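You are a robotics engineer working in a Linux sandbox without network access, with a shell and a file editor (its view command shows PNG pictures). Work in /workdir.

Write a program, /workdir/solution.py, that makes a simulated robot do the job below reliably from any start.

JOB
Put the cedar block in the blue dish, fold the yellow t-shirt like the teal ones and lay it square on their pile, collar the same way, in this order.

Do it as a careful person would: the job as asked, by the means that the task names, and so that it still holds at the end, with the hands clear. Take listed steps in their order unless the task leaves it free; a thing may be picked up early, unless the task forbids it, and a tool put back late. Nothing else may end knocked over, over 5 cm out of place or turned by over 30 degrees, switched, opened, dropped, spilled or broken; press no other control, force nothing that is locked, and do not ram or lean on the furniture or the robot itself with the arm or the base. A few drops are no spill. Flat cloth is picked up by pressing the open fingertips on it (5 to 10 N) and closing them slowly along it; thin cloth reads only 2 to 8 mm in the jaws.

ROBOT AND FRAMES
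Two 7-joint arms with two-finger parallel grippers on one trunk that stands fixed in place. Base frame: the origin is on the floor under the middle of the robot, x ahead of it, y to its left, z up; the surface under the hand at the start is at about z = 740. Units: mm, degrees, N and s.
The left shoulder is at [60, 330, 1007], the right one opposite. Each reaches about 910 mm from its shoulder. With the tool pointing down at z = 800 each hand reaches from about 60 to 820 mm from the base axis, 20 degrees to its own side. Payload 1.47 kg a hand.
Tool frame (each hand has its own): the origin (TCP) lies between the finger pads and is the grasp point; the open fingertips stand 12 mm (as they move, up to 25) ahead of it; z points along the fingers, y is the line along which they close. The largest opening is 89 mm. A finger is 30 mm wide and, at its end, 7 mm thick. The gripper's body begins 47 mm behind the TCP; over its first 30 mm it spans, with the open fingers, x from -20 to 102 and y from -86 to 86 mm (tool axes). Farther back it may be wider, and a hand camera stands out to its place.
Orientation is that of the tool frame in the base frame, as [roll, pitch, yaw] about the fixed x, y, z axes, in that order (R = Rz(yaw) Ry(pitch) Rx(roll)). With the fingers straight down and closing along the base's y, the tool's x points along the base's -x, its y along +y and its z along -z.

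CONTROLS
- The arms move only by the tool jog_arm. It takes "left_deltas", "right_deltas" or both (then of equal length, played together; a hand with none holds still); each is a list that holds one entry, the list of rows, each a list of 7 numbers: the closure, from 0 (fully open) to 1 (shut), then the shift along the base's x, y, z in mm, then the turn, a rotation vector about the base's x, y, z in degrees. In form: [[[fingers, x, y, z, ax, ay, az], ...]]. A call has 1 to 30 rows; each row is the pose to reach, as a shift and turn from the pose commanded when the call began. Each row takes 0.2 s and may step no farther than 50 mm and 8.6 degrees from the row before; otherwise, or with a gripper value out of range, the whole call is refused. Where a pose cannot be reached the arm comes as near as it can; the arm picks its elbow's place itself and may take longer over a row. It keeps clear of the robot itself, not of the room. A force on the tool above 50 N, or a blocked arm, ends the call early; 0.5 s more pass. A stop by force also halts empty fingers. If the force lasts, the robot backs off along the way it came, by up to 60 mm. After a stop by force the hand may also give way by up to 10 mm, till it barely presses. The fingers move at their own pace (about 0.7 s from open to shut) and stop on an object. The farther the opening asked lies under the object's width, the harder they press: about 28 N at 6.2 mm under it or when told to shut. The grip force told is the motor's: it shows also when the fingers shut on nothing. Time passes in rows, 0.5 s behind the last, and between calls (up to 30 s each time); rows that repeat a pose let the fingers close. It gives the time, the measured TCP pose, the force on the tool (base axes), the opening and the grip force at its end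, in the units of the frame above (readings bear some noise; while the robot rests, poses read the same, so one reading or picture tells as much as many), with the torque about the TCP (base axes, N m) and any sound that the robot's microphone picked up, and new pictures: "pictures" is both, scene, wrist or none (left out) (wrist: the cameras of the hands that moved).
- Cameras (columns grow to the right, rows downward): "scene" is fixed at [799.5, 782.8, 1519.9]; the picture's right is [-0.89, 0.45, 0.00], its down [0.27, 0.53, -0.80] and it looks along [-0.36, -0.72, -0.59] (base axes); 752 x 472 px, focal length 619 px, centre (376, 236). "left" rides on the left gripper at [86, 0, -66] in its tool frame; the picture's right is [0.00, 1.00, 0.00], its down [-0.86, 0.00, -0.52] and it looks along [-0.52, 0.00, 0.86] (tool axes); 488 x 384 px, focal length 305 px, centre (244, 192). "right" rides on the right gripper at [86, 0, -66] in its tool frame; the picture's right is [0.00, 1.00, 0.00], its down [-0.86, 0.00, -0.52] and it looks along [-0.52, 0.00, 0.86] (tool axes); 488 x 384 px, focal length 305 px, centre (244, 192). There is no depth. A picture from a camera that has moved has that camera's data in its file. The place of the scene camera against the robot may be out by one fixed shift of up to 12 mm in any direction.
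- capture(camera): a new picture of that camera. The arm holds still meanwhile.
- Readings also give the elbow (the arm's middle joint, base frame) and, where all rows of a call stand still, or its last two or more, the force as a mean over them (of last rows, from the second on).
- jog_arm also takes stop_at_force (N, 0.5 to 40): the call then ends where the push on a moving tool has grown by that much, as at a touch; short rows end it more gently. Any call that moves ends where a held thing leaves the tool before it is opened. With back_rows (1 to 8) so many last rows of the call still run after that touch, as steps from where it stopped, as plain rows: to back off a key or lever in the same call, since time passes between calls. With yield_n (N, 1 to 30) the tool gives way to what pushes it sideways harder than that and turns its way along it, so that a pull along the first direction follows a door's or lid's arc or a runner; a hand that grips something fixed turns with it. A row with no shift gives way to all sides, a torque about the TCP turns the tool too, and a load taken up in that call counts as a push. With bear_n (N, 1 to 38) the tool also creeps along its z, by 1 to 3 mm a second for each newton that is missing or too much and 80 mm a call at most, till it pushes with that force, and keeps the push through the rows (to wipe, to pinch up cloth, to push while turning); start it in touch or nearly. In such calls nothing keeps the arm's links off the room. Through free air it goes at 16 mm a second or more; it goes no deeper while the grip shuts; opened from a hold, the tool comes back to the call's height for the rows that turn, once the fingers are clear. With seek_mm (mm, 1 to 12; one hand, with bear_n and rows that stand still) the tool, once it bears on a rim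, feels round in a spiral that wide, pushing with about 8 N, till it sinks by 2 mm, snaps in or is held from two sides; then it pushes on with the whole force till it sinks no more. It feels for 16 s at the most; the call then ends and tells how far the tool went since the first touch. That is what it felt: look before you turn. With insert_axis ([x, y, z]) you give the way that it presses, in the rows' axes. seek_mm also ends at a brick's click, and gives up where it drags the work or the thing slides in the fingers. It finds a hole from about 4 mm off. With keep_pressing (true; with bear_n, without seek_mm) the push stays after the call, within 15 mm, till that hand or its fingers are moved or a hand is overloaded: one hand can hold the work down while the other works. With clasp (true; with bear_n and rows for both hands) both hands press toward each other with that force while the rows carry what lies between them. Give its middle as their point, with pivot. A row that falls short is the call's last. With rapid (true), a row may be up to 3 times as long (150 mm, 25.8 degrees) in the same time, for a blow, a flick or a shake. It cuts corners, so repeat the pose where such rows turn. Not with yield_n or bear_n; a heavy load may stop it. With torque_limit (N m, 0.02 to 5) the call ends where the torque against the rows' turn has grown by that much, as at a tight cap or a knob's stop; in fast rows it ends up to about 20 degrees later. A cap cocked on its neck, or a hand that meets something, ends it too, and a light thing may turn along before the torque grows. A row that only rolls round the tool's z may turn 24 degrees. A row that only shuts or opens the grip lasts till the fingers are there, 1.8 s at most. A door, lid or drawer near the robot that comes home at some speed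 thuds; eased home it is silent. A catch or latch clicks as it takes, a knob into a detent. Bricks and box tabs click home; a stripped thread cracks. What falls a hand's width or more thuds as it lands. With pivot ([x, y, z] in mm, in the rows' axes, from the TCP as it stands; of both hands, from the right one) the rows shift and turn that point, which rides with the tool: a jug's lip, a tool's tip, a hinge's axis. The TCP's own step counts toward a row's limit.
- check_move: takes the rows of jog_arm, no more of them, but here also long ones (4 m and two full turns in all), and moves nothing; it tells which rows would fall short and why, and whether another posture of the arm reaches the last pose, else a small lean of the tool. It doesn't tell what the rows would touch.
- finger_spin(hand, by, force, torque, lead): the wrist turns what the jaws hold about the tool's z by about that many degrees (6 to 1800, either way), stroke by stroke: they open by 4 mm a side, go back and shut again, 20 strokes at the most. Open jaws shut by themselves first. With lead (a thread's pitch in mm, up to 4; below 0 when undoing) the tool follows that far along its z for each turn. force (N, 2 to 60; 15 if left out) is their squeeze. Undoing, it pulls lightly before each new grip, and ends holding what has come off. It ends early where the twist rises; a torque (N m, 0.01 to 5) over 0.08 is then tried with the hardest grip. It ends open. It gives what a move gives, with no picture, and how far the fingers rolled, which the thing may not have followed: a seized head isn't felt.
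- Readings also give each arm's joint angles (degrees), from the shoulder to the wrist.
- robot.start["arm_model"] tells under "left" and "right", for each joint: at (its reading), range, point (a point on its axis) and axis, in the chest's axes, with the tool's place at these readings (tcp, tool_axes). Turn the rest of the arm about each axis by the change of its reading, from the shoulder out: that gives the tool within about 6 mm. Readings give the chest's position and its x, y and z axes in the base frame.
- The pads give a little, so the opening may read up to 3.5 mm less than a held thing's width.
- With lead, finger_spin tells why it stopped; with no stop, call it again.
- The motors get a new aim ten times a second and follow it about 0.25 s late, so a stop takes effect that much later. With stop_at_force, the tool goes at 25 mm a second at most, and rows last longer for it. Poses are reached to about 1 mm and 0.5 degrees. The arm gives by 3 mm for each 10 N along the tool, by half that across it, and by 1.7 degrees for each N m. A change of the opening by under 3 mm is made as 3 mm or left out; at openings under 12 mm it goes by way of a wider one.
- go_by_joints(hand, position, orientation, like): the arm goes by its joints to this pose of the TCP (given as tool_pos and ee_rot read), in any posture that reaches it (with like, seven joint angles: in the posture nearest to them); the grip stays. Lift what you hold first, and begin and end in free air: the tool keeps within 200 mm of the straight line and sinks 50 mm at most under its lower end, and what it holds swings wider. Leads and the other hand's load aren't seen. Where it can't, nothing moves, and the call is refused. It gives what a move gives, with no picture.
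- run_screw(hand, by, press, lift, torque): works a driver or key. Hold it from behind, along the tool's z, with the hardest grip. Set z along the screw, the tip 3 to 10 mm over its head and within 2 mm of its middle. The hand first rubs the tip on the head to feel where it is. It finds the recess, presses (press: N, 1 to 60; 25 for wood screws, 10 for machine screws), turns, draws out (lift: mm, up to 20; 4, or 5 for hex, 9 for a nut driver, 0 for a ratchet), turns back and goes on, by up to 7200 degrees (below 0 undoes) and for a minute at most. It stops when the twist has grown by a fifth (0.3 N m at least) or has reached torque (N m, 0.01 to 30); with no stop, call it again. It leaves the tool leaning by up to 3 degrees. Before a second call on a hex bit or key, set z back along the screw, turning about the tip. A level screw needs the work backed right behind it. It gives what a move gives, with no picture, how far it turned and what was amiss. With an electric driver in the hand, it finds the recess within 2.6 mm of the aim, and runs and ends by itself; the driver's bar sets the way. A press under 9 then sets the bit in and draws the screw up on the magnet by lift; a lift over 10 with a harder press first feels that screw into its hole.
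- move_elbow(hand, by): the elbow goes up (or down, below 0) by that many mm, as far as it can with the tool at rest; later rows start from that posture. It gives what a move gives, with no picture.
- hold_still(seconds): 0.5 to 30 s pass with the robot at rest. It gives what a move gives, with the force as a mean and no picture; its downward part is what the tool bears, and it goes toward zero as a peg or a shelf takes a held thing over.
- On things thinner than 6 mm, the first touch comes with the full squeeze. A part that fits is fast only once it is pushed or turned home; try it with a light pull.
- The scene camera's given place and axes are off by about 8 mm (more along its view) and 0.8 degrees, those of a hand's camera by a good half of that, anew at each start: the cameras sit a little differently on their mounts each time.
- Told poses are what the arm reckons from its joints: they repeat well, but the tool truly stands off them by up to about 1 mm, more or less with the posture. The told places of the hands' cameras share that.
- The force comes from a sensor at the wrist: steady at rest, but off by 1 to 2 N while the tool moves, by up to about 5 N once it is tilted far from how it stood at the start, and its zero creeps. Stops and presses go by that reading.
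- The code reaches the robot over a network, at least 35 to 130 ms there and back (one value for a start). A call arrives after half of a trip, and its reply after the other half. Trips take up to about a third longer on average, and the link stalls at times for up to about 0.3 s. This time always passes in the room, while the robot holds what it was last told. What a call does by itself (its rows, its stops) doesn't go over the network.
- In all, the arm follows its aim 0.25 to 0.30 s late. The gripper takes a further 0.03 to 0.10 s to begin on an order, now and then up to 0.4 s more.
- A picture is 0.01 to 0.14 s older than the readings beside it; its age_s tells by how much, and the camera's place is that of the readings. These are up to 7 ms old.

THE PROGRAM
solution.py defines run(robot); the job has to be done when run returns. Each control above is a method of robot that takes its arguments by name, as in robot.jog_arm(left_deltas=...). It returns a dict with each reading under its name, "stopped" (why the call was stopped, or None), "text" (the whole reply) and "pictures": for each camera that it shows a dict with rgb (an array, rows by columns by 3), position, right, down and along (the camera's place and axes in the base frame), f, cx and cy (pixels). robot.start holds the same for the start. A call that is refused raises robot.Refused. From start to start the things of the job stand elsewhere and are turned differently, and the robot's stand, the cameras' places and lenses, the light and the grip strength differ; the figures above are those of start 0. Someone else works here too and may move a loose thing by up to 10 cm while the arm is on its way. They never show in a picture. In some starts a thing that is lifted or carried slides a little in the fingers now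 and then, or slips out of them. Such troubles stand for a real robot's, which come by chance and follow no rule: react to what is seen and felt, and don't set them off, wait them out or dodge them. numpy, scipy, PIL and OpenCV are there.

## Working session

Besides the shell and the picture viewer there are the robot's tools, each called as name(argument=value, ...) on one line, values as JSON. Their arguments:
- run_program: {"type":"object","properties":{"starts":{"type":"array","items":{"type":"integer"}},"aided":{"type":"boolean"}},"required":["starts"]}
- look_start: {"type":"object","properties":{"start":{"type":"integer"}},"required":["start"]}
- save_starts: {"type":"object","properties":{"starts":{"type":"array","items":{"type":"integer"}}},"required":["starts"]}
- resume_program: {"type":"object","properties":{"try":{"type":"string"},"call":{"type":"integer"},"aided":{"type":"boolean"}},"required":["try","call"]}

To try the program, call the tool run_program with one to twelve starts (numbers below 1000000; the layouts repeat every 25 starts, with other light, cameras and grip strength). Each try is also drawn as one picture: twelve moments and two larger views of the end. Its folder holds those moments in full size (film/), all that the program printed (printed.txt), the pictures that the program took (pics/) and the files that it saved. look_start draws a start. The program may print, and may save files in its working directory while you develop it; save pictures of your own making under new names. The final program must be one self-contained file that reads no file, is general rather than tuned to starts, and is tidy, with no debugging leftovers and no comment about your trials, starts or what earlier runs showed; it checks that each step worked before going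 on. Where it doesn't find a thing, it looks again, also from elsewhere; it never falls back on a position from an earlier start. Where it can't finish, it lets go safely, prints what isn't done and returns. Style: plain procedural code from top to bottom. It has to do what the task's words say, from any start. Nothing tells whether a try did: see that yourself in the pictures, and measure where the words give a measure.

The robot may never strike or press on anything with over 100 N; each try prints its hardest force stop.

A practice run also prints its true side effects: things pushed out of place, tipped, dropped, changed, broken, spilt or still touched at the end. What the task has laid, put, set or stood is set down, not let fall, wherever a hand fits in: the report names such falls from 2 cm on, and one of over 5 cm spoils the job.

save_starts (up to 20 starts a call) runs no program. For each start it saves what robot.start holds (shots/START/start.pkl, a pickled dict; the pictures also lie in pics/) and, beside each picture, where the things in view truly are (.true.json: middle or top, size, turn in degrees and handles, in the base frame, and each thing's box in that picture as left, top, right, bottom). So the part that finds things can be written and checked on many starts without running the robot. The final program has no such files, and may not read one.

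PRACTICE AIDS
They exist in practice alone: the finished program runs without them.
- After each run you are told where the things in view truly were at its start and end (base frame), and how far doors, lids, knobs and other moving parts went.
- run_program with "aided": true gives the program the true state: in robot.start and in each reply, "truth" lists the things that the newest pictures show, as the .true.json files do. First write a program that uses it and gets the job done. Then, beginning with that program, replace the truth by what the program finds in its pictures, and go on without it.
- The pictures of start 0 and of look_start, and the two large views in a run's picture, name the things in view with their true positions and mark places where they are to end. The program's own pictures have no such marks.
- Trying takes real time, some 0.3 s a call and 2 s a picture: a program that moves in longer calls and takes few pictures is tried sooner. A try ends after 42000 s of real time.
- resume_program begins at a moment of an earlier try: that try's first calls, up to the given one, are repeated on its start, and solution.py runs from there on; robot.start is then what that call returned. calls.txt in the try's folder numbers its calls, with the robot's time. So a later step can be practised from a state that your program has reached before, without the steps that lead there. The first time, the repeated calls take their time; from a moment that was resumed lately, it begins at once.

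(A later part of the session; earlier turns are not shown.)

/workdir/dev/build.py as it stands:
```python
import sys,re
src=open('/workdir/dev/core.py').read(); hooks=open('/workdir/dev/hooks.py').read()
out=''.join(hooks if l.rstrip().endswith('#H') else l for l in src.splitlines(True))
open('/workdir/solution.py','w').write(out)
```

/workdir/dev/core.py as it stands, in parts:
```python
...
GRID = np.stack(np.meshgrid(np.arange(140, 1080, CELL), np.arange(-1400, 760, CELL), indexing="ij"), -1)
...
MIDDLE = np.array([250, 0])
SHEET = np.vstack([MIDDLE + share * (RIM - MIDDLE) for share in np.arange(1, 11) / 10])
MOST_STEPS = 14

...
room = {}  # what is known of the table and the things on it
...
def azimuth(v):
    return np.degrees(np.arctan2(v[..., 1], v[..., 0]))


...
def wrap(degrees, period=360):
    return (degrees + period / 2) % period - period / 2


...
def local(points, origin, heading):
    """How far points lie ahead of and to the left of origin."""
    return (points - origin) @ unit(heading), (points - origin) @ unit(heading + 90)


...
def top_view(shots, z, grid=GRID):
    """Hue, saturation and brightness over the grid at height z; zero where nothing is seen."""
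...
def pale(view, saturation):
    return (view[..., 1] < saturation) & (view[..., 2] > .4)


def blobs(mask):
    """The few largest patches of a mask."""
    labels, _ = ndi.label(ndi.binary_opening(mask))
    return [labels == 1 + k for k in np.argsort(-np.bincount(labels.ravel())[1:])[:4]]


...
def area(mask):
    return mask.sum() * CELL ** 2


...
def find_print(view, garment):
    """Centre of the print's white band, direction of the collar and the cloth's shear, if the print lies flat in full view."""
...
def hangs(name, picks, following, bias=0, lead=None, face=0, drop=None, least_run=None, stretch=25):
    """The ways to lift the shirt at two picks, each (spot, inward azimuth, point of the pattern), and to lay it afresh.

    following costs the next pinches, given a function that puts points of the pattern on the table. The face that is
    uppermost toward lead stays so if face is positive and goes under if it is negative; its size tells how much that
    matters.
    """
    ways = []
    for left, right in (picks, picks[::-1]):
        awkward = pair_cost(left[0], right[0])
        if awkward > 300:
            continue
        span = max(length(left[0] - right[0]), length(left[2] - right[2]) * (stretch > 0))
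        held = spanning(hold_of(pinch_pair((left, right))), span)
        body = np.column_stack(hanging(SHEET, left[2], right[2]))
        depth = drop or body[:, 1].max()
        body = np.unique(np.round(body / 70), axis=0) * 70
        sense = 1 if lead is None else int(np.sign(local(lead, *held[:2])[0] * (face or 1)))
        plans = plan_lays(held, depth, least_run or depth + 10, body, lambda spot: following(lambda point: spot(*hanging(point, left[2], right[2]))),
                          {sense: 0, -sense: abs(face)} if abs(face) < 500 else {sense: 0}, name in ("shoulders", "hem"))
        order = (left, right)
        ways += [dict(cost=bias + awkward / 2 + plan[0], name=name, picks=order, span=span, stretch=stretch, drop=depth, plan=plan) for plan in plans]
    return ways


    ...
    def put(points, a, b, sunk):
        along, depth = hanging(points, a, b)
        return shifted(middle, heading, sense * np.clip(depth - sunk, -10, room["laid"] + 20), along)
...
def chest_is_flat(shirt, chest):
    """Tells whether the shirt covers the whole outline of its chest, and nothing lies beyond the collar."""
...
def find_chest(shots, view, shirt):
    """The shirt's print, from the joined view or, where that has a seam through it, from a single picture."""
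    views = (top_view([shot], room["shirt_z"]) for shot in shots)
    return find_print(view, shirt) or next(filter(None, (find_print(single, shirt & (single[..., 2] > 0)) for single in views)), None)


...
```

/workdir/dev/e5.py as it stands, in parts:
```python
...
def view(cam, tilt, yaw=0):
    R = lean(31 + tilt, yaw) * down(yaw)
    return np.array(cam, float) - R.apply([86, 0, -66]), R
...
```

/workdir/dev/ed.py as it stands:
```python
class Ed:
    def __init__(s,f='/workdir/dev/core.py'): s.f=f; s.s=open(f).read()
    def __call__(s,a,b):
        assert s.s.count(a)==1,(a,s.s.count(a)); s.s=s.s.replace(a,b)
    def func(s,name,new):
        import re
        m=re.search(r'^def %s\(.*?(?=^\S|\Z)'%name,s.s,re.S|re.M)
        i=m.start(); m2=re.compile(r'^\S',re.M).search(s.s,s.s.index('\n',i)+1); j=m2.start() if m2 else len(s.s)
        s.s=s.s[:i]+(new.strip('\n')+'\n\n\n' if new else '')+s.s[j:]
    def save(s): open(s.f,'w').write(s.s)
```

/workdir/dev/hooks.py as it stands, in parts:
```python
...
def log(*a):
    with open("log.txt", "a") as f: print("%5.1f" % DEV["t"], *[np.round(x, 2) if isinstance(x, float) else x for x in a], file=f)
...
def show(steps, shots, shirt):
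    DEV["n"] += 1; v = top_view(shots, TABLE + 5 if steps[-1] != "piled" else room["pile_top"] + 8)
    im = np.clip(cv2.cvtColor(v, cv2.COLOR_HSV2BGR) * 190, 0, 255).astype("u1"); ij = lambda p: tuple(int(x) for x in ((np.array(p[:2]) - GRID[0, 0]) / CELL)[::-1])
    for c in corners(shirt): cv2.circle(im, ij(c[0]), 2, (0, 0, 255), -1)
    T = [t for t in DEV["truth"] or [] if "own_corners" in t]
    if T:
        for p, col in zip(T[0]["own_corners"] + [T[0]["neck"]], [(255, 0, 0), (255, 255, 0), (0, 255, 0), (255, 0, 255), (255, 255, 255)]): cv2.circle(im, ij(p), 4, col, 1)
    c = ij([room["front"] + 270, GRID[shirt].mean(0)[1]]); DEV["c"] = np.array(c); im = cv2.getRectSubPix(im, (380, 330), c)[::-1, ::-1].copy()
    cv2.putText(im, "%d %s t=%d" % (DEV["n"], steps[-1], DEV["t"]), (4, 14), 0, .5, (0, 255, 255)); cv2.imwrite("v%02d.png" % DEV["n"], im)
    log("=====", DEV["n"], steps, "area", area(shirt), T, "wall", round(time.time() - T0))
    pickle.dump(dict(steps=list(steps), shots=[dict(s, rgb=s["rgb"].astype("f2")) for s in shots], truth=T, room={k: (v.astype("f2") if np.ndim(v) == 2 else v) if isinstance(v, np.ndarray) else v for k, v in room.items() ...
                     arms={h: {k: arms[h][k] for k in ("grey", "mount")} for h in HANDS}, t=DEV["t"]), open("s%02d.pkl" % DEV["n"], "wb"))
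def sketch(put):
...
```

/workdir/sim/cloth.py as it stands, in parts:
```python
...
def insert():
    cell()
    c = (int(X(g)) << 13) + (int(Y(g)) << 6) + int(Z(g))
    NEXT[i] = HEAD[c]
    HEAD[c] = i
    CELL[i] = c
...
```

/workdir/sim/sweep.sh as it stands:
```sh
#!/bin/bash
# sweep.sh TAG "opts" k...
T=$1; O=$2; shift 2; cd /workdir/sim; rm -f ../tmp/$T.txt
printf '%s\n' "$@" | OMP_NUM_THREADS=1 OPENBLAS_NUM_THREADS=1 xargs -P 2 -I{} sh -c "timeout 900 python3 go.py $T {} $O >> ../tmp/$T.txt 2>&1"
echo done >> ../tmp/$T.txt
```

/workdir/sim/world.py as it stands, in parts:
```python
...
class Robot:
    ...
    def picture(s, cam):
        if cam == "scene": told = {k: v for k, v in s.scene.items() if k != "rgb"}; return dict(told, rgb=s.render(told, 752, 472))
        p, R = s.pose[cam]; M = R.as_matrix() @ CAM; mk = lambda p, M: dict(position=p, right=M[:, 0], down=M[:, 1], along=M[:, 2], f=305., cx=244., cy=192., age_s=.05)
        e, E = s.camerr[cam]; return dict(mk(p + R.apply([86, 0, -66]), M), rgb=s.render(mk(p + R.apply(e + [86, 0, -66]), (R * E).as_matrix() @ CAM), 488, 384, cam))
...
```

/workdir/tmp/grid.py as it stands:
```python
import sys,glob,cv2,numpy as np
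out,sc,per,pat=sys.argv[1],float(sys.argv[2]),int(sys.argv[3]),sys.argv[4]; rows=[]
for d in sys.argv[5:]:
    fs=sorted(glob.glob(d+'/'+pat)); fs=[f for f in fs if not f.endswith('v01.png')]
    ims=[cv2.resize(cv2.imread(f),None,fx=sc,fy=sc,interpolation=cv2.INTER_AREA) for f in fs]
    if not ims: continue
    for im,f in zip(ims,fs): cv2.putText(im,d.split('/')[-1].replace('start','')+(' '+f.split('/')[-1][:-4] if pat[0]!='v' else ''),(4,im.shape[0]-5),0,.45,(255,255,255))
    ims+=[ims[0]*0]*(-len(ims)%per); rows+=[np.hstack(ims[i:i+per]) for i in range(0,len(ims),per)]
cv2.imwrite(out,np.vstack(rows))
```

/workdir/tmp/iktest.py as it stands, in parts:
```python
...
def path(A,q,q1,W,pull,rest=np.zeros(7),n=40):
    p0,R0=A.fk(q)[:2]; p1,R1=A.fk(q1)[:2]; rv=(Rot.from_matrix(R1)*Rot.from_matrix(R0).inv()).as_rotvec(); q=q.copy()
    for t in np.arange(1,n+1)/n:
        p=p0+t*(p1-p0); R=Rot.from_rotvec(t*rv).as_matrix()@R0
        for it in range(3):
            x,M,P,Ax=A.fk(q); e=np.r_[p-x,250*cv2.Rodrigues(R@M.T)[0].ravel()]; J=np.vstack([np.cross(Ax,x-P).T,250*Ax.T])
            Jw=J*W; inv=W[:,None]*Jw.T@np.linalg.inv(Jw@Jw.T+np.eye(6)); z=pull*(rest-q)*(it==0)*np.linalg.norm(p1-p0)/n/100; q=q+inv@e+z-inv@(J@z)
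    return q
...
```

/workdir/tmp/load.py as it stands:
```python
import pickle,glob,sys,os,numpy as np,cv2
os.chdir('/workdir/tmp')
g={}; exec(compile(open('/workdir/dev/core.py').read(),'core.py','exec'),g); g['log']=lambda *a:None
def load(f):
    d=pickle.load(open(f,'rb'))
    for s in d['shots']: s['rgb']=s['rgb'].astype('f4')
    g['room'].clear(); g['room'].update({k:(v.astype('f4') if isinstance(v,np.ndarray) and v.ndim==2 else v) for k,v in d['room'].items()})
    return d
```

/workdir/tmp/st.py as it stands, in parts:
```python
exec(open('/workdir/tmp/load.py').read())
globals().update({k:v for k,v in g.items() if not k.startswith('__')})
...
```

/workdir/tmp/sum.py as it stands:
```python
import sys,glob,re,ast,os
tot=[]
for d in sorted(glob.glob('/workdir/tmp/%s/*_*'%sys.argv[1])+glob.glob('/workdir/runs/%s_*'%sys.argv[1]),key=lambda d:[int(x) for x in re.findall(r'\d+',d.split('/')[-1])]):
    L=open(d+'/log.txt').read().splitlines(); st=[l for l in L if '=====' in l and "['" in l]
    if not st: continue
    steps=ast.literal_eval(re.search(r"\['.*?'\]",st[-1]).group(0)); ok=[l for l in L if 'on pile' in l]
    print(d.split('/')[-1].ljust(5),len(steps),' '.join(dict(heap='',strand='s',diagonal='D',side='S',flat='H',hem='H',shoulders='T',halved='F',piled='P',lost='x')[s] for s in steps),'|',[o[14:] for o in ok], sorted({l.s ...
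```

View /workdir/tmp/a.png

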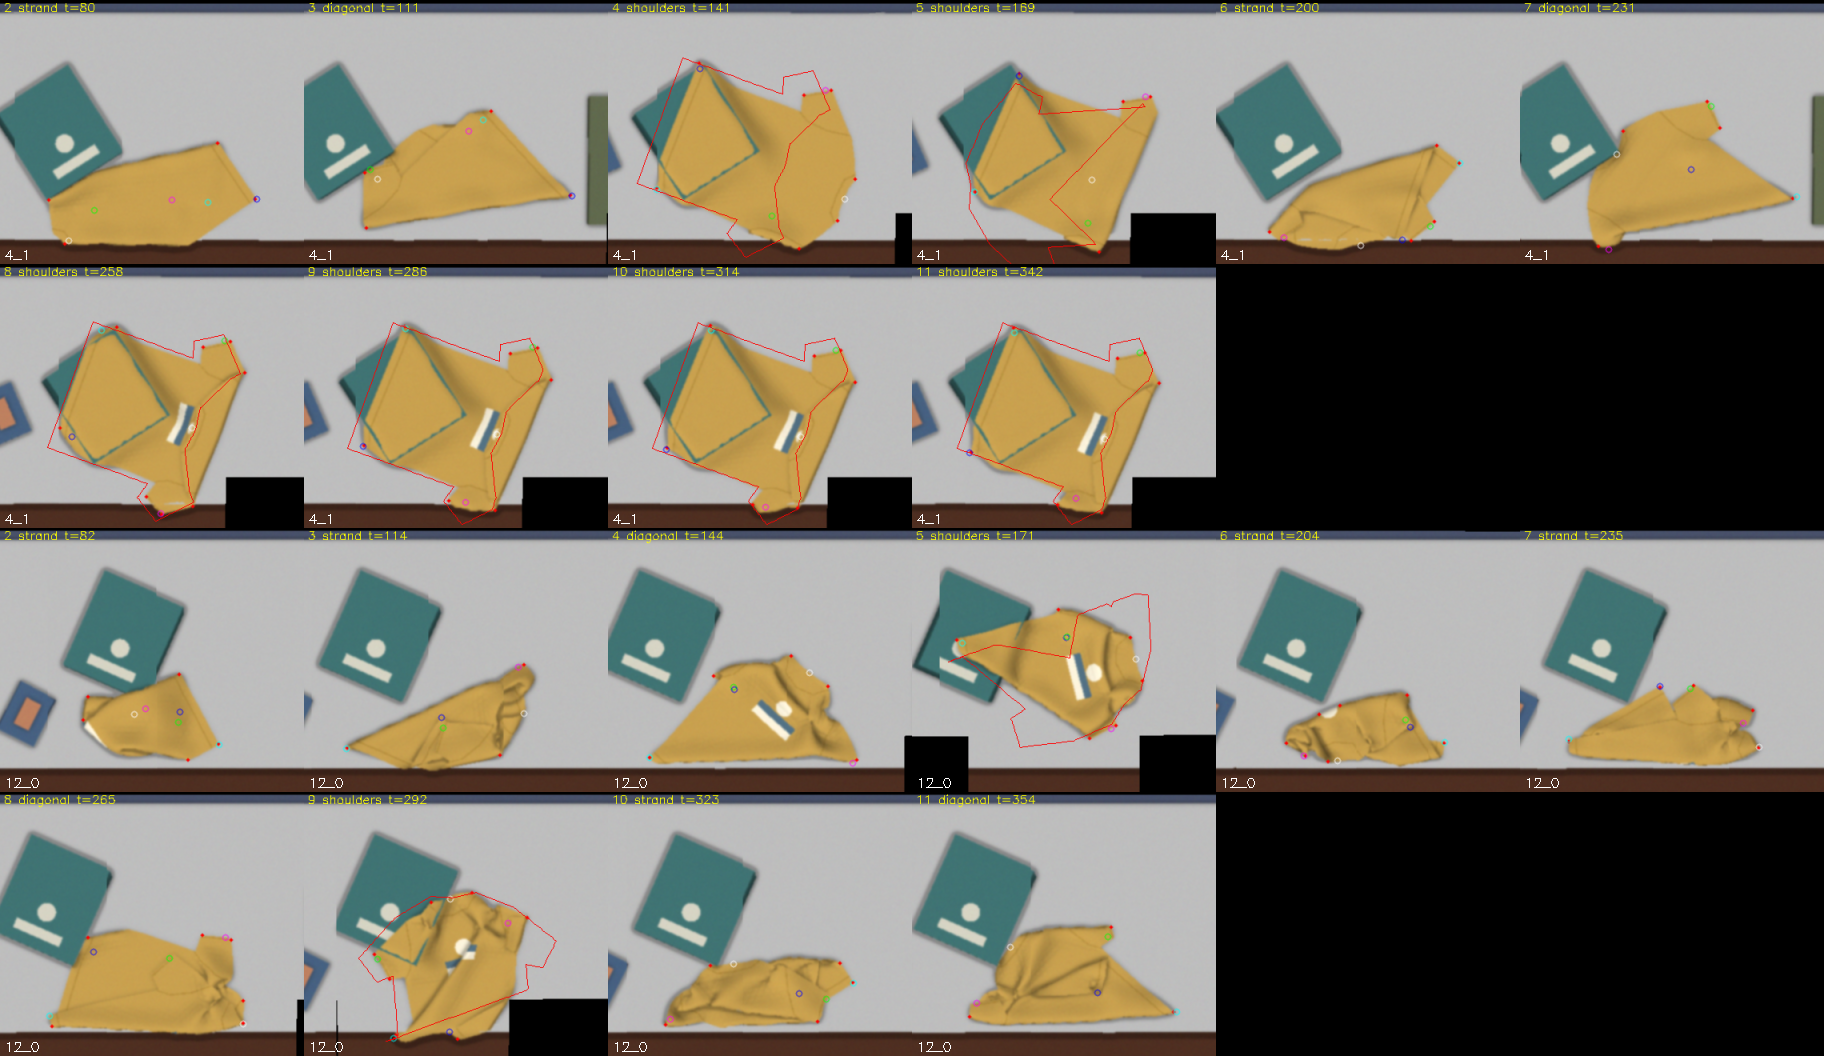

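```bash
cd /workdir; cat > tmp/q1.py <<'EOF'
exec(open('/workdir/tmp/load.py').read())
globals().update({k:v for k,v in g.items() if not k.startswith('__')})
ims=[]
for f in sorted(glob.glob('/workdir/runs/01[234]_start*/s[01]*.pkl')):
    d=load(f)
    if d['steps'][-1] not in ('shoulders','hem','side','flat'): continue
    nf=f[:-6]+'%02d.pkl'%(int(f[-6:-4])+1); nx=pickle.load(open(nf,'rb'))['steps'][-1] if os.path.exists(nf) else '-'
    if nx=='halved': continue
    im=cv2.imread(f[:-7]+'v'+f[-6:-4]+'.png'); cv2.putText(im,f.split('/')[-2].replace('start','')+' -> '+nx,(4,320),0,.5,(255,255,255)); ims.append(cv2.resize(im,None,fx=.8,fy=.8,interpolation=cv2.INTER_AREA))
ims+=[ims[0]*0]*(-len(ims)%6); cv2.imwrite('a.png',np.vstack([np.hstack(ims[i:i+6]) for i in range(0,len(ims),6)]))
EOF
python3 tmp/q1.py
```

```text
(no output)
```

View /workdir/tmp/a.png

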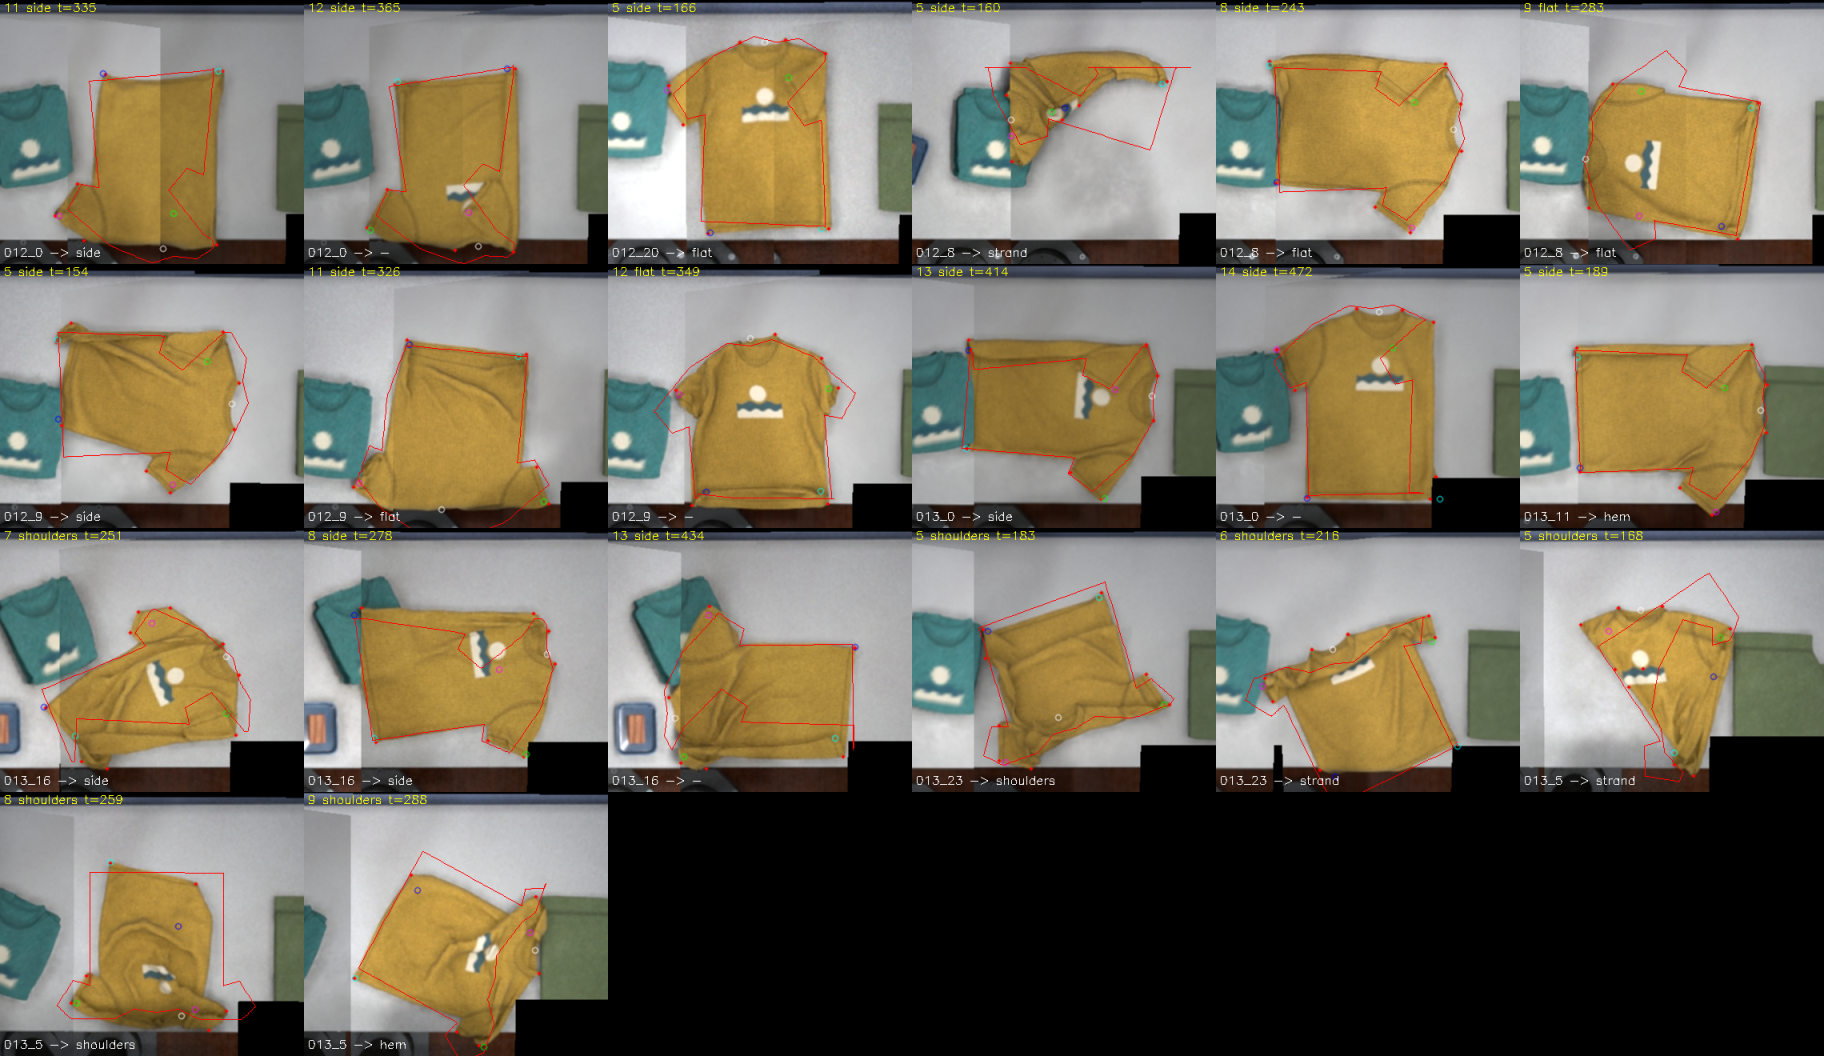

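```bash
cd /workdir; cat > tmp/e1.py <<'EOF'
import sys; sys.path.insert(0,'dev')
from ed import Ed
e=Ed()
e.func('find_print','''def find_print(view, garment, toward=None):
    """Centre of the print's white band, direction of the collar and the cloth's shear, if the print lies flat in view.

    The sun above the band tells where the collar is. It may be covered if toward gives that direction roughly.
    """
    printed = pale(view, .28) & ndi.binary_erosion(garment, iterations=4)
    white = [GRID[b] for b in blobs(printed & (view[..., 2] > .7 * view[printed, 2].max(initial=0)))[:2] if area(b) > 600]
    if not white:
        return None
    band, *suns = sorted(white, key=lambda points: -np.trace(np.cov(points.T)))
    centre = band.mean(0)
    heading = azimuth(np.linalg.eigh(np.cov(band.T))[1][:, 0])
    log("print", centre.round(), round(wrap(heading), 1), "sun", [np.round(local(sun.mean(0), centre, heading)) for sun in suns], "band", np.ptp(local(band, centre, heading), axis=1).round(), toward) #D
    if np.ptp(local(band, centre, heading)[1]) < 88:
        return None
    for collar in (wrap(heading), wrap(heading + 180)):
        up, aside = local(suns[0].mean(0), centre, collar) if suns else (0, 0)
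        if 36 < up < 66 and abs(aside) < 12:
            return centre, collar, aside / up
        if toward is not None and abs(wrap(collar - toward)) < 20:
            return centre, collar, 0
    return None
''')
e.func('find_chest','''def find_chest(shots, view, shirt, toward=None):
    """The shirt's print, from the joined view or, where that has a seam through it, from a single picture."""
    views = (top_view([shot], room["shirt_z"]) for shot in shots)
    return (find_print(view, shirt) or next(filter(None, (find_print(single, shirt & (single[..., 2] > 0)) for single in views)), None)
            or find_print(view, shirt, toward))
''')
e('''    chest = find_chest(shots, view, shirt)
    chest_up =''','''    chest_up =''')
e('''        tries = steps[::-1].index("diagonal")
''','''        tries = steps[::-1].index("diagonal")
        chest = find_chest(shots, view, shirt, azimuth(put(MIDDLE / 2) - put(MIDDLE)) if last == "shoulders" else None)
''')
e('''    elif last == "halved" and chest and chest_is_flat(shirt, chest):
        size =''','''    elif last == "halved" and (chest := find_chest(shots, view, shirt)) and chest_is_flat(shirt, chest):
        size =''')
e.save()
EOF
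python3 tmp/e1.py; python3 -V; sed -n '/^def next_step/,/^def fold_shirt/p' dev/core.py;  timeout 570 sim/sweep.sh a1 "MOST_STEPS=12" 4:1 12:2 16:0 23:0; python3 tmp/sum.py a1 | cut -c1-420; grep -A12 Traceback tmp/a1.txt
```

```text
Python 3.13.15
def next_step(steps, shots, view, shirt):
    """Do the most advanced step that the shirt's state allows, and tell which one it was."""
    last, step = steps[-1], None
    if last == "strand":
        return hang_by_diagonal(shirt) or draw_out_corner(shirt, room["let_go_at"]["right"])
    chest_up = area(pale(view, .28) & ndi.binary_erosion(shirt, iterations=6)) > 1000
    if last == "diagonal":
        step = hang(opening_hangs(shirt, diagonal_picks(shirt), chest_up, 40))
    elif last in ("shoulders", "hem", "side"):
        score, put = recognise(view, shirt)
        tries = steps[::-1].index("diagonal")
        chest = find_chest(shots, view, shirt, azimuth(put(MIDDLE / 2) - put(MIDDLE)) if last == "shoulders" else None)
        if score > .7 and chest and all(is_bare(WAIST * [1, side]) for side in (1, -1)):
            step = hang(halving_hangs(shirt, chest, 125 if room["strip_under"] or tries > 2 else 148))
        if score > .7 and tries < 5 and not step:
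            step = hang(opening_hangs(shirt, open_picks(shirt, put), chest_up, 150))
    elif last == "halved" and (chest := find_chest(shots, view, shirt)) and chest_is_flat(shirt, chest):
        size = sum(reach_of(shirt, chest[0], chest[1] + turn, 90) for turn in (0, 180))
        log("halved", size, [hem_shows(shirt, chest, side) for side in (1, -1)]) #D
        if abs(size - FOLDED[0]) < 15 and (steps[-2] == "halved" or any(hem_shows(shirt, chest, side) for side in (1, -1))):
            step = lay_on_pile(shirt, chest)
        if not step and steps[-2] != "halved":
            step = hang(halving_hangs(shirt, chest, 125))
    return step or draw_out_corner(shirt, GRID[shirt].mean(0))


def fold_shirt():
2_2   5  s D T F | ["off [-14.   3.   5.   2.] out [ 5.  1. 10.  2.] [-81. -10.  -1.] {'turn': 0.08, 'coll': 0.53, 'edge': 0.64, 'size': 0.46, 'stic': 0.64, 'gaps': 0.0, 'pile': 0.73, 'lump': 0.69}"] []
4_1   12  s D T T s D T F s D S | [] []
5_1   11  s D S F P s s D H s | ["off [-12.   4.  -2.   7.] out [ 4.  3.  6. 18.] [-76. -18.   1.] {'turn': 0.12, 'coll': 0.46, 'edge': 0.52, 'size': 0.73, 'stic': 1.21, 'gaps': 0.0, 'pile': 0.32, 'lump': 0.69}"] []
12_0  11  s s D T s s D T s D | [] []
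12_2  9  s s s D S S F F | ["off [-22.  18.  15.  -7.] out [12.  6.  9.  3.] [-110.   22.    5.] {'turn': 0.38, 'coll': 0.61, 'edge': 0.99, 'size': 0.59, 'stic': 0.58, 'gaps': 0.59, 'pile': 1.08, 'lump': 0.52}"] ['hands close']
16_0  10  s s D S s D T T F | ["off [-21.  16.  15.  -2.] out [5. 3. 7. 2.] [-86.  17.   1.] {'turn': 0.08, 'coll': 0.25, 'edge': 0.94, 'size': 0.73, 'stic': 0.46, 'gaps': 0.0, 'pile': 0.94, 'lump': 0.69}"] []
20_2  5  s D T F | ["off [-12.   3.   2.   7.] out [ 8.  8. 11.  3.] [-77. -15.   0.] {'turn': 0.04, 'coll': 0.4, 'edge': 0.54, 'size': 0.54, 'stic': 0.76, 'gaps': 0.0, 'pile': 0.73, 'lump': 0.69}"] ['hands close']
22_0  11  s s D S F F s D T S | [] []
23_0  7  s s D S F F | ["off [-16.  18.  10.  -4.] out [33.  4. 17.  5.] [-89.   8.   4.] {'turn': 0.33, 'coll': 0.16, 'edge': 0.8, 'size': 0.74, 'stic': 1.63, 'gaps': 0.3, 'pile': 0.93, 'lump': 0.48}"] []
```

```bash
cd /workdir; sed -i 's/^MOST_STEPS = 14/MOST_STEPS = 16/' dev/core.py; python3 dev/build.py; cp dev/core.py dev/core_r15.py; nohup sim/sweep.sh bg15 "MOST_STEPS=22 rb.slip=.08 rb.miss=.08" 0:0 1:1 2:2 3:0 4:1 5:2 6:0 7:1 8:2 9:0 10:1 11:2 12:0 13:1 14:2 15:0 16:1 17:2 18:0 19:1 20:2 21:0 22:1 23:2 24:0 > /dev/null 2>&1 &
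sleep 1; grep -n "s.slip\|s.miss" /workdir/sim/world.py | cut -c1-220
```

```text
53:        s.force = {h: np.zeros(3) for h in HANDS}; s.press = {h: 0 for h in HANDS}; s.grab = (-45, 8, 300, 8); s.layers = 99; s.slip = 0; s.miss = 0
86:        if s.rng.random() < s.miss: return None
123:            if a and a["shut"] and s.press[h] < .5 and s.rng.random() < s.slip * dt: s.att[h] = a = None; s.lost = True; s.warn(h + " SLIP")
```

run_program(starts=[4,12,16,23,13,2], aided=true)

```text
start 4: the program ran to its end; ended at 640 s after 224 calls; force stops 0; side effects: tee pile was pushed out of place; picture: runs/015_start4/film.png
truly, at the start (base frame, mm): cedar block middle [580.0, -235.0, 791.0], turned -47.0 degrees; blue dish top [538.0, 18.0, 744.0], turned 113.0 degrees; yellow t-shirt middle [674.0, -701.0, 775.0], its own corners (two of the hem, then the upper outer ends) [[680.0, -620.0, 742.0], [697.0, -697.0, 741.0], [575.0, -715.0, 741.0], [748.0, -642.0, 743.0]], the middle of its top edge [620.0, -792.0, 742.0], 17% lying open; blue dish middle [538.0, 18.0, 749.0], turned -157.0 degrees; folded teal t-shirt middle [577.0, -240.0, 771.0], turned -57.0 degrees; folded teal t-shirt middle [582.0, -231.0, 750.0], turned -60.0 degrees
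truly, at the end (base frame, mm): cedar block middle [540.0, 16.0, 754.0], turned 23.0 degrees; blue dish top [538.0, 18.0, 744.0], turned 113.0 degrees; yellow t-shirt middle [491.0, -284.0, 772.0], its own corners (two of the hem, then the upper outer ends) [[562.0, -444.0, 743.0], [339.0, -237.0, 742.0], [284.0, -196.0, 725.0], [640.0, -372.0, 745.0]], the middle of its top edge [423.0, -409.0, 759.0], 46% lying open
The shirt does not lie folded on the pile.

start 12: the program ran to its end; ended at 520 s after 184 calls; force stops 0; side effects: none; picture: runs/015_start12/film.png
truly, at the start (base frame, mm): cedar block middle [582.0, -327.0, 791.0], turned -103.0 degrees; blue dish top [391.0, -80.0, 744.0], turned 63.0 degrees; yellow t-shirt middle [565.0, -755.0, 775.0], its own corners (two of the hem, then the upper outer ends) [[586.0, -677.0, 742.0], [588.0, -755.0, 741.0], [465.0, -750.0, 741.0], [649.0, -711.0, 743.0]], the middle of its top edge [495.0, -834.0, 742.0], 17% lying open; blue dish middle [391.0, -80.0, 749.0], turned 153.0 degrees; folded teal t-shirt middle [576.0, -327.0, 771.0], turned -114.0 degrees; folded teal t-shirt middle [586.0, -322.0, 750.0], turned -117.0 degrees
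truly, at the end (base frame, mm): cedar block middle [388.0, -82.0, 754.0], turned -27.0 degrees; blue dish top [391.0, -80.0, 744.0], turned 63.0 degrees; yellow t-shirt middle [571.0, -303.0, 794.0], its own corners (two of the hem, then the upper outer ends) [[659.0, -245.0, 787.0], [642.0, -346.0, 783.0], [585.0, -317.0, 788.0], [580.0, -331.0, 802.0]], the middle of its top edge [681.0, -370.0, 783.0], 29% lying open

start 16: the program ran to its end; ended at 477 s after 180 calls; force stops 0; side effects: none; picture: runs/015_start16/film.png
truly, at the start (base frame, mm): cedar block middle [700.0, -138.0, 791.0], turned -56.0 degrees; blue dish top [458.0, -20.0, 744.0], turned 91.0 degrees; yellow t-shirt middle [673.0, -662.0, 775.0], its own corners (two of the hem, then the upper outer ends) [[679.0, -581.0, 742.0], [696.0, -658.0, 741.0], [574.0, -677.0, 741.0], [747.0, -603.0, 743.0]], the middle of its top edge [620.0, -754.0, 742.0], 17% lying open; blue dish middle [458.0, -20.0, 749.0], turned -179.0 degrees; folded teal t-shirt middle [697.0, -143.0, 771.0], turned -67.0 degrees; folded teal t-shirt middle [704.0, -133.0, 750.0], turned -70.0 degrees
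truly, at the end (base frame, mm): cedar block middle [457.0, -20.0, 754.0], turned 0.0 degrees; blue dish top [458.0, -20.0, 744.0], turned 91.0 degrees; yellow t-shirt middle [645.0, -33.0, 774.0], its own corners (two of the hem, then the upper outer ends) [[777.0, -94.0, 792.0], [724.0, 20.0, 772.0], [669.0, -36.0, 785.0], [712.0, -136.0, 782.0]], the middle of its top edge [747.0, 42.0, 746.0], 22% lying open
The shirt does not lie folded on the pile.

start 23: the program ran to its end; ended at 539 s after 204 calls; force stops 0; side effects: none; picture: runs/015_start23/film.png
truly, at the start (base frame, mm): cedar block middle [671.0, -43.0, 791.0], turned -87.0 degrees; blue dish top [731.0, 240.0, 744.0], turned 82.0 degrees; yellow t-shirt middle [814.0, -493.0, 775.0], its own corners (two of the hem, then the upper outer ends) [[806.0, -413.0, 742.0], [835.0, -485.0, 741.0], [718.0, -524.0, 741.0], [877.0, -422.0, 743.0]], the middle of its top edge [776.0, -592.0, 742.0], 17% lying open
truly, at the end (base frame, mm): cedar block middle [736.0, 240.0, 754.0], turned -9.0 degrees; blue dish top [731.0, 240.0, 744.0], turned 82.0 degrees; yellow t-shirt middle [491.0, -280.0, 757.0], its own corners (two of the hem, then the upper outer ends) [[482.0, -46.0, 747.0], [545.0, -186.0, 745.0], [454.0, -449.0, 742.0], [478.0, -283.0, 741.0]], the middle of its top edge [540.0, -413.0, 746.0], 32% lying open
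The shirt does not lie folded on the pile.

start 13: the program ran to its end; ended at 229 s after 92 calls; force stops 0; side effects: none; picture: runs/015_start13/film.png
truly, at the start (base frame, mm): cedar block middle [506.0, 148.0, 791.0], turned -103.0 degrees; blue dish top [333.0, 418.0, 744.0], turned 126.0 degrees; yellow t-shirt middle [539.0, -323.0, 775.0], its own corners (two of the hem, then the upper outer ends) [[538.0, -242.0, 742.0], [561.0, -317.0, 741.0], [441.0, -346.0, 741.0], [608.0, -258.0, 743.0]], the middle of its top edge [493.0, -418.0, 742.0], 17% lying open; folded teal t-shirt middle [500.0, 148.0, 771.0], turned -114.0 degrees; folded teal t-shirt middle [510.0, 152.0, 750.0], turned -117.0 degrees; blue dish middle [333.0, 418.0, 749.0], turned -144.0 degrees
truly, at the end (base frame, mm): cedar block middle [336.0, 423.0, 754.0], turned -144.0 degrees; blue dish top [333.0, 418.0, 744.0], turned 126.0 degrees; yellow t-shirt middle [495.0, 148.0, 792.0], its own corners (two of the hem, then the upper outer ends) [[625.0, 144.0, 785.0], [579.0, 72.0, 783.0], [519.0, 156.0, 783.0], [495.0, 114.0, 786.0]], the middle of its top edge [613.0, 115.0, 788.0], 30% lying open

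start 2: the program ran to its end; ended at 397 s after 150 calls; force stops 0; side effects: none; picture: runs/015_start2/film.png
truly, at the start (base frame, mm): cedar block middle [568.0, 208.0, 791.0], turned -46.0 degrees; blue dish top [573.0, 454.0, 744.0], turned 99.0 degrees; yellow t-shirt middle [630.0, -214.0, 775.0], its own corners (two of the hem, then the upper outer ends) [[629.0, -133.0, 742.0], [652.0, -208.0, 741.0], [532.0, -237.0, 741.0], [698.0, -149.0, 743.0]], the middle of its top edge [584.0, -310.0, 742.0], 17% lying open; folded teal t-shirt middle [565.0, 203.0, 771.0], turned -57.0 degrees; folded teal t-shirt middle [570.0, 212.0, 750.0], turned -60.0 degrees
truly, at the end (base frame, mm): cedar block middle [577.0, 457.0, 754.0], turned 9.0 degrees; blue dish top [573.0, 454.0, 744.0], turned 99.0 degrees; yellow t-shirt middle [568.0, 197.0, 794.0], its own corners (two of the hem, then the upper outer ends) [[631.0, 323.0, 782.0], [674.0, 232.0, 783.0], [588.0, 231.0, 782.0], [603.0, 188.0, 793.0]], the middle of its top edge [669.0, 263.0, 790.0], 29% lying open
```

```bash
cd /workdir; python3 tmp/sum.py 015 | cut -c1-90; python3 tmp/t4.py 015 | cut -c1-260; python3 tmp/grid.py tmp/a.png 0.62 8 'v[01]*.png' runs/015_start4 runs/015_start12 runs/015_start16; python3 tmp/grid.py tmp/b.png 0.62 8 'v[01]*.png' runs/015_start23 runs/015_start13 runs/015_start2; grep -c . tmp/bg15.txt; grep -A14 Traceback tmp/bg15.txt | head -50
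```

```text
015_start2 11  s s D H F F s D T F | ["off [ 1. -3. -3.  7.] out [12.  4.  6.  2.] [-72.  
015_start4 16  s D S T F s D S s D S T s D T | [] []
015_start12 13  s s D T F P s s s D T F | ["off [-21. -21.  18.  -1.] out [11.  1.  9.  1.
015_start13 6  s s D T F | ["off [-4.  3. -2.  7.] out [8. 1. 4. 8.] [-73.  -1.   3.] {'tu
015_start16 12  s s D T F P s s D T F | ["off [-19.   2.  10.  -7.] out [ 9.  7. 11.  2.] 
015_start23 16  s s D T s D S F P s s s s D T | ["off [ 2. 20. -6. -2.] out [4. 2. 1. 2.] 
015_start12  26 -1 ['right', 'left [('-115', '32.0')] est [-2.  3. -0.] fold [-21. -13.] collar [-29. -27.] right [ 9. 16.] left [-31. -15.] mid [-22.  -5.] neck [97.  5.] top 822.0 
       on pile off [-21. -21.  18.  -1.] out [11.  1.  9.  1.] [-92.   8.   2.] {'turn': 0.18, 'coll': 1.16, 'edge': 0.95, 'size': 1.13, 'stic': 0.57, 'gaps': 0.0, 'pile': 0.79, 'lump': 0.55}
015_start12  40 1 ['right', 'left' [] est [ 2. 21. -5.] fold [-16.   7.] collar [-25. -12.] right [20. 45.] left [ 7. 32.] mid [-12.  26.] neck [113.   3.] top 817.0 
       on pile off [-9. -1.  7. -0.] out [ 9.  2. 15.  6.] [-76.  -9.  -5.] {'turn': 0.41, 'coll': 0.31, 'edge': 0.41, 'size': 0.08, 'stic': 0.97, 'gaps': 0.0, 'pile': 0.0, 'lump': 0.48}
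015_start13  3 1 ['right', 'left'] [('-22', '24')] est [2. 2. 0.] fold [ 2. 19.] collar [-10.  -6.] right [-17.   7.] left [-15.   2.] mid [ 1. -6.] neck [117.  16.] top 818.0 
       on pile off [-4.  3. -2.  7.] out [8. 1. 4. 8.] [-73.  -1.   3.] {'turn': 0.25, 'coll': 0.47, 'edge': 0.33, 'size': 0.51, 'stic': 0.55, 'gaps': 0.0, 'pile': 0.0, 'lump': 0.48}
015_start16  50 -1 ['right', 'left [('-113', '24')] est [-3.  3. -1.] fold [-13.  -8.] collar [-47. -36.] right [20. 30.] left [-11.  10.] mid [-26.  12.] neck [95. 18.] top 822.0 
       on pile off [-19.   2.  10.  -7.] out [ 9.  7. 11.  2.] [-89.   7.   1.] {'turn': 0.12, 'coll': 0.37, 'edge': 0.86, 'size': 0.49, 'stic': 0.72, 'gaps': 0.0, 'pile': 0.0, 'lump': 0.62}
015_start16  32 -1 ['right', 'left [('-113', '24')] est [-3.  1. -2.] fold [14. 20.] collar [-28. -13.] right [121. 167.] left [82. 92.] mid [ -2. 115.] neck [118. 151.] top 820.0 
             | l [568, 567, 1040] w44.7 f[0, 0, 0] q[3, 9, -30, 98, 6, 64, -4] r [628, -330, 1129] w88.4 f[0, 1, 0] q[-64, 79, 127, 100, -82, 94, 20]  W7039
/015_start2  18 1 ['right', 'left' [('-86', '24')] est [ 1. -1. -1.] fold [ 4. 14.] collar [-9. -1.] right [12. 15.] left [-13.  -3.] mid [2. 3.] neck [120.  -6.] top 821.0 
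       on pile off [ 1. -3. -3.  7.] out [12.  4.  6.  2.] [-72.  -9.   3.] {'turn': 0.22, 'coll': 0.29, 'edge': 0.31, 'size': 0.22, 'stic': 0.6, 'gaps': 0.0, 'pile': 0.0, 'lump': 0.55}
015_start23  18 -1 ['right', 'left [] est [ 1.  3. -2.] fold [11. 19.] collar [-44. -23.] right [ 1. 20.] left [ 5. 13.] mid [-10.  10.] neck [107.   0.] top 822.0 
       on pile off [ 2. 20. -6. -2.] out [4. 2. 1. 2.] [-76.   6.   1.] {'turn': 0.12, 'coll': 0.03, 'edge': 0.9, 'size': 0.95, 'stic': 0.19, 'gaps': 0.15, 'pile': 0.0, 'lump': 0.62}
93
Traceback (most recent call last):
  File "/workdir/sim/go.py", line 23, in <module>
    try: g['run'](rb)
         ~~~~~~~~^^^^
  File "core.py", line 1270, in run
  File "core.py", line 1244, in fold_shirt
  File "core.py", line 1229, in next_step
  File "core.py", line 885, in draw_out_corner
  File "core.py", line 876, in lay_strand
  File "core.py", line 784, in lay_out
  File "<string>", line 13, in glance
  File "/workdir/sim/world.py", line 217, in capture
    def capture(s, camera): s.wait(.1); return dict(pictures={camera: s.picture(camera)}, stopped=None, text="")
                            ~~~~~~^^^^
  File "/workdir/sim/world.py", line 148, in wait
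--
Traceback (most recent call last):
  File "/workdir/sim/go.py", line 23, in <module>
    try: g['run'](rb)
         ~~~~~~~~^^^^
  File "core.py", line 1270, in run
  File "core.py", line 1244, in fold_shirt
  File "core.py", line 1210, in next_step
  File "core.py", line 885, in draw_out_corner
  File "core.py", line 876, in lay_strand
  File "core.py", line 778, in lay_out
  File "core.py", line 201, in move
  File "core.py", line 156, in play
  File "/workdir/sim/world.py", line 198, in jog_arm
    s.tick()
    ~~~~~~^^
```

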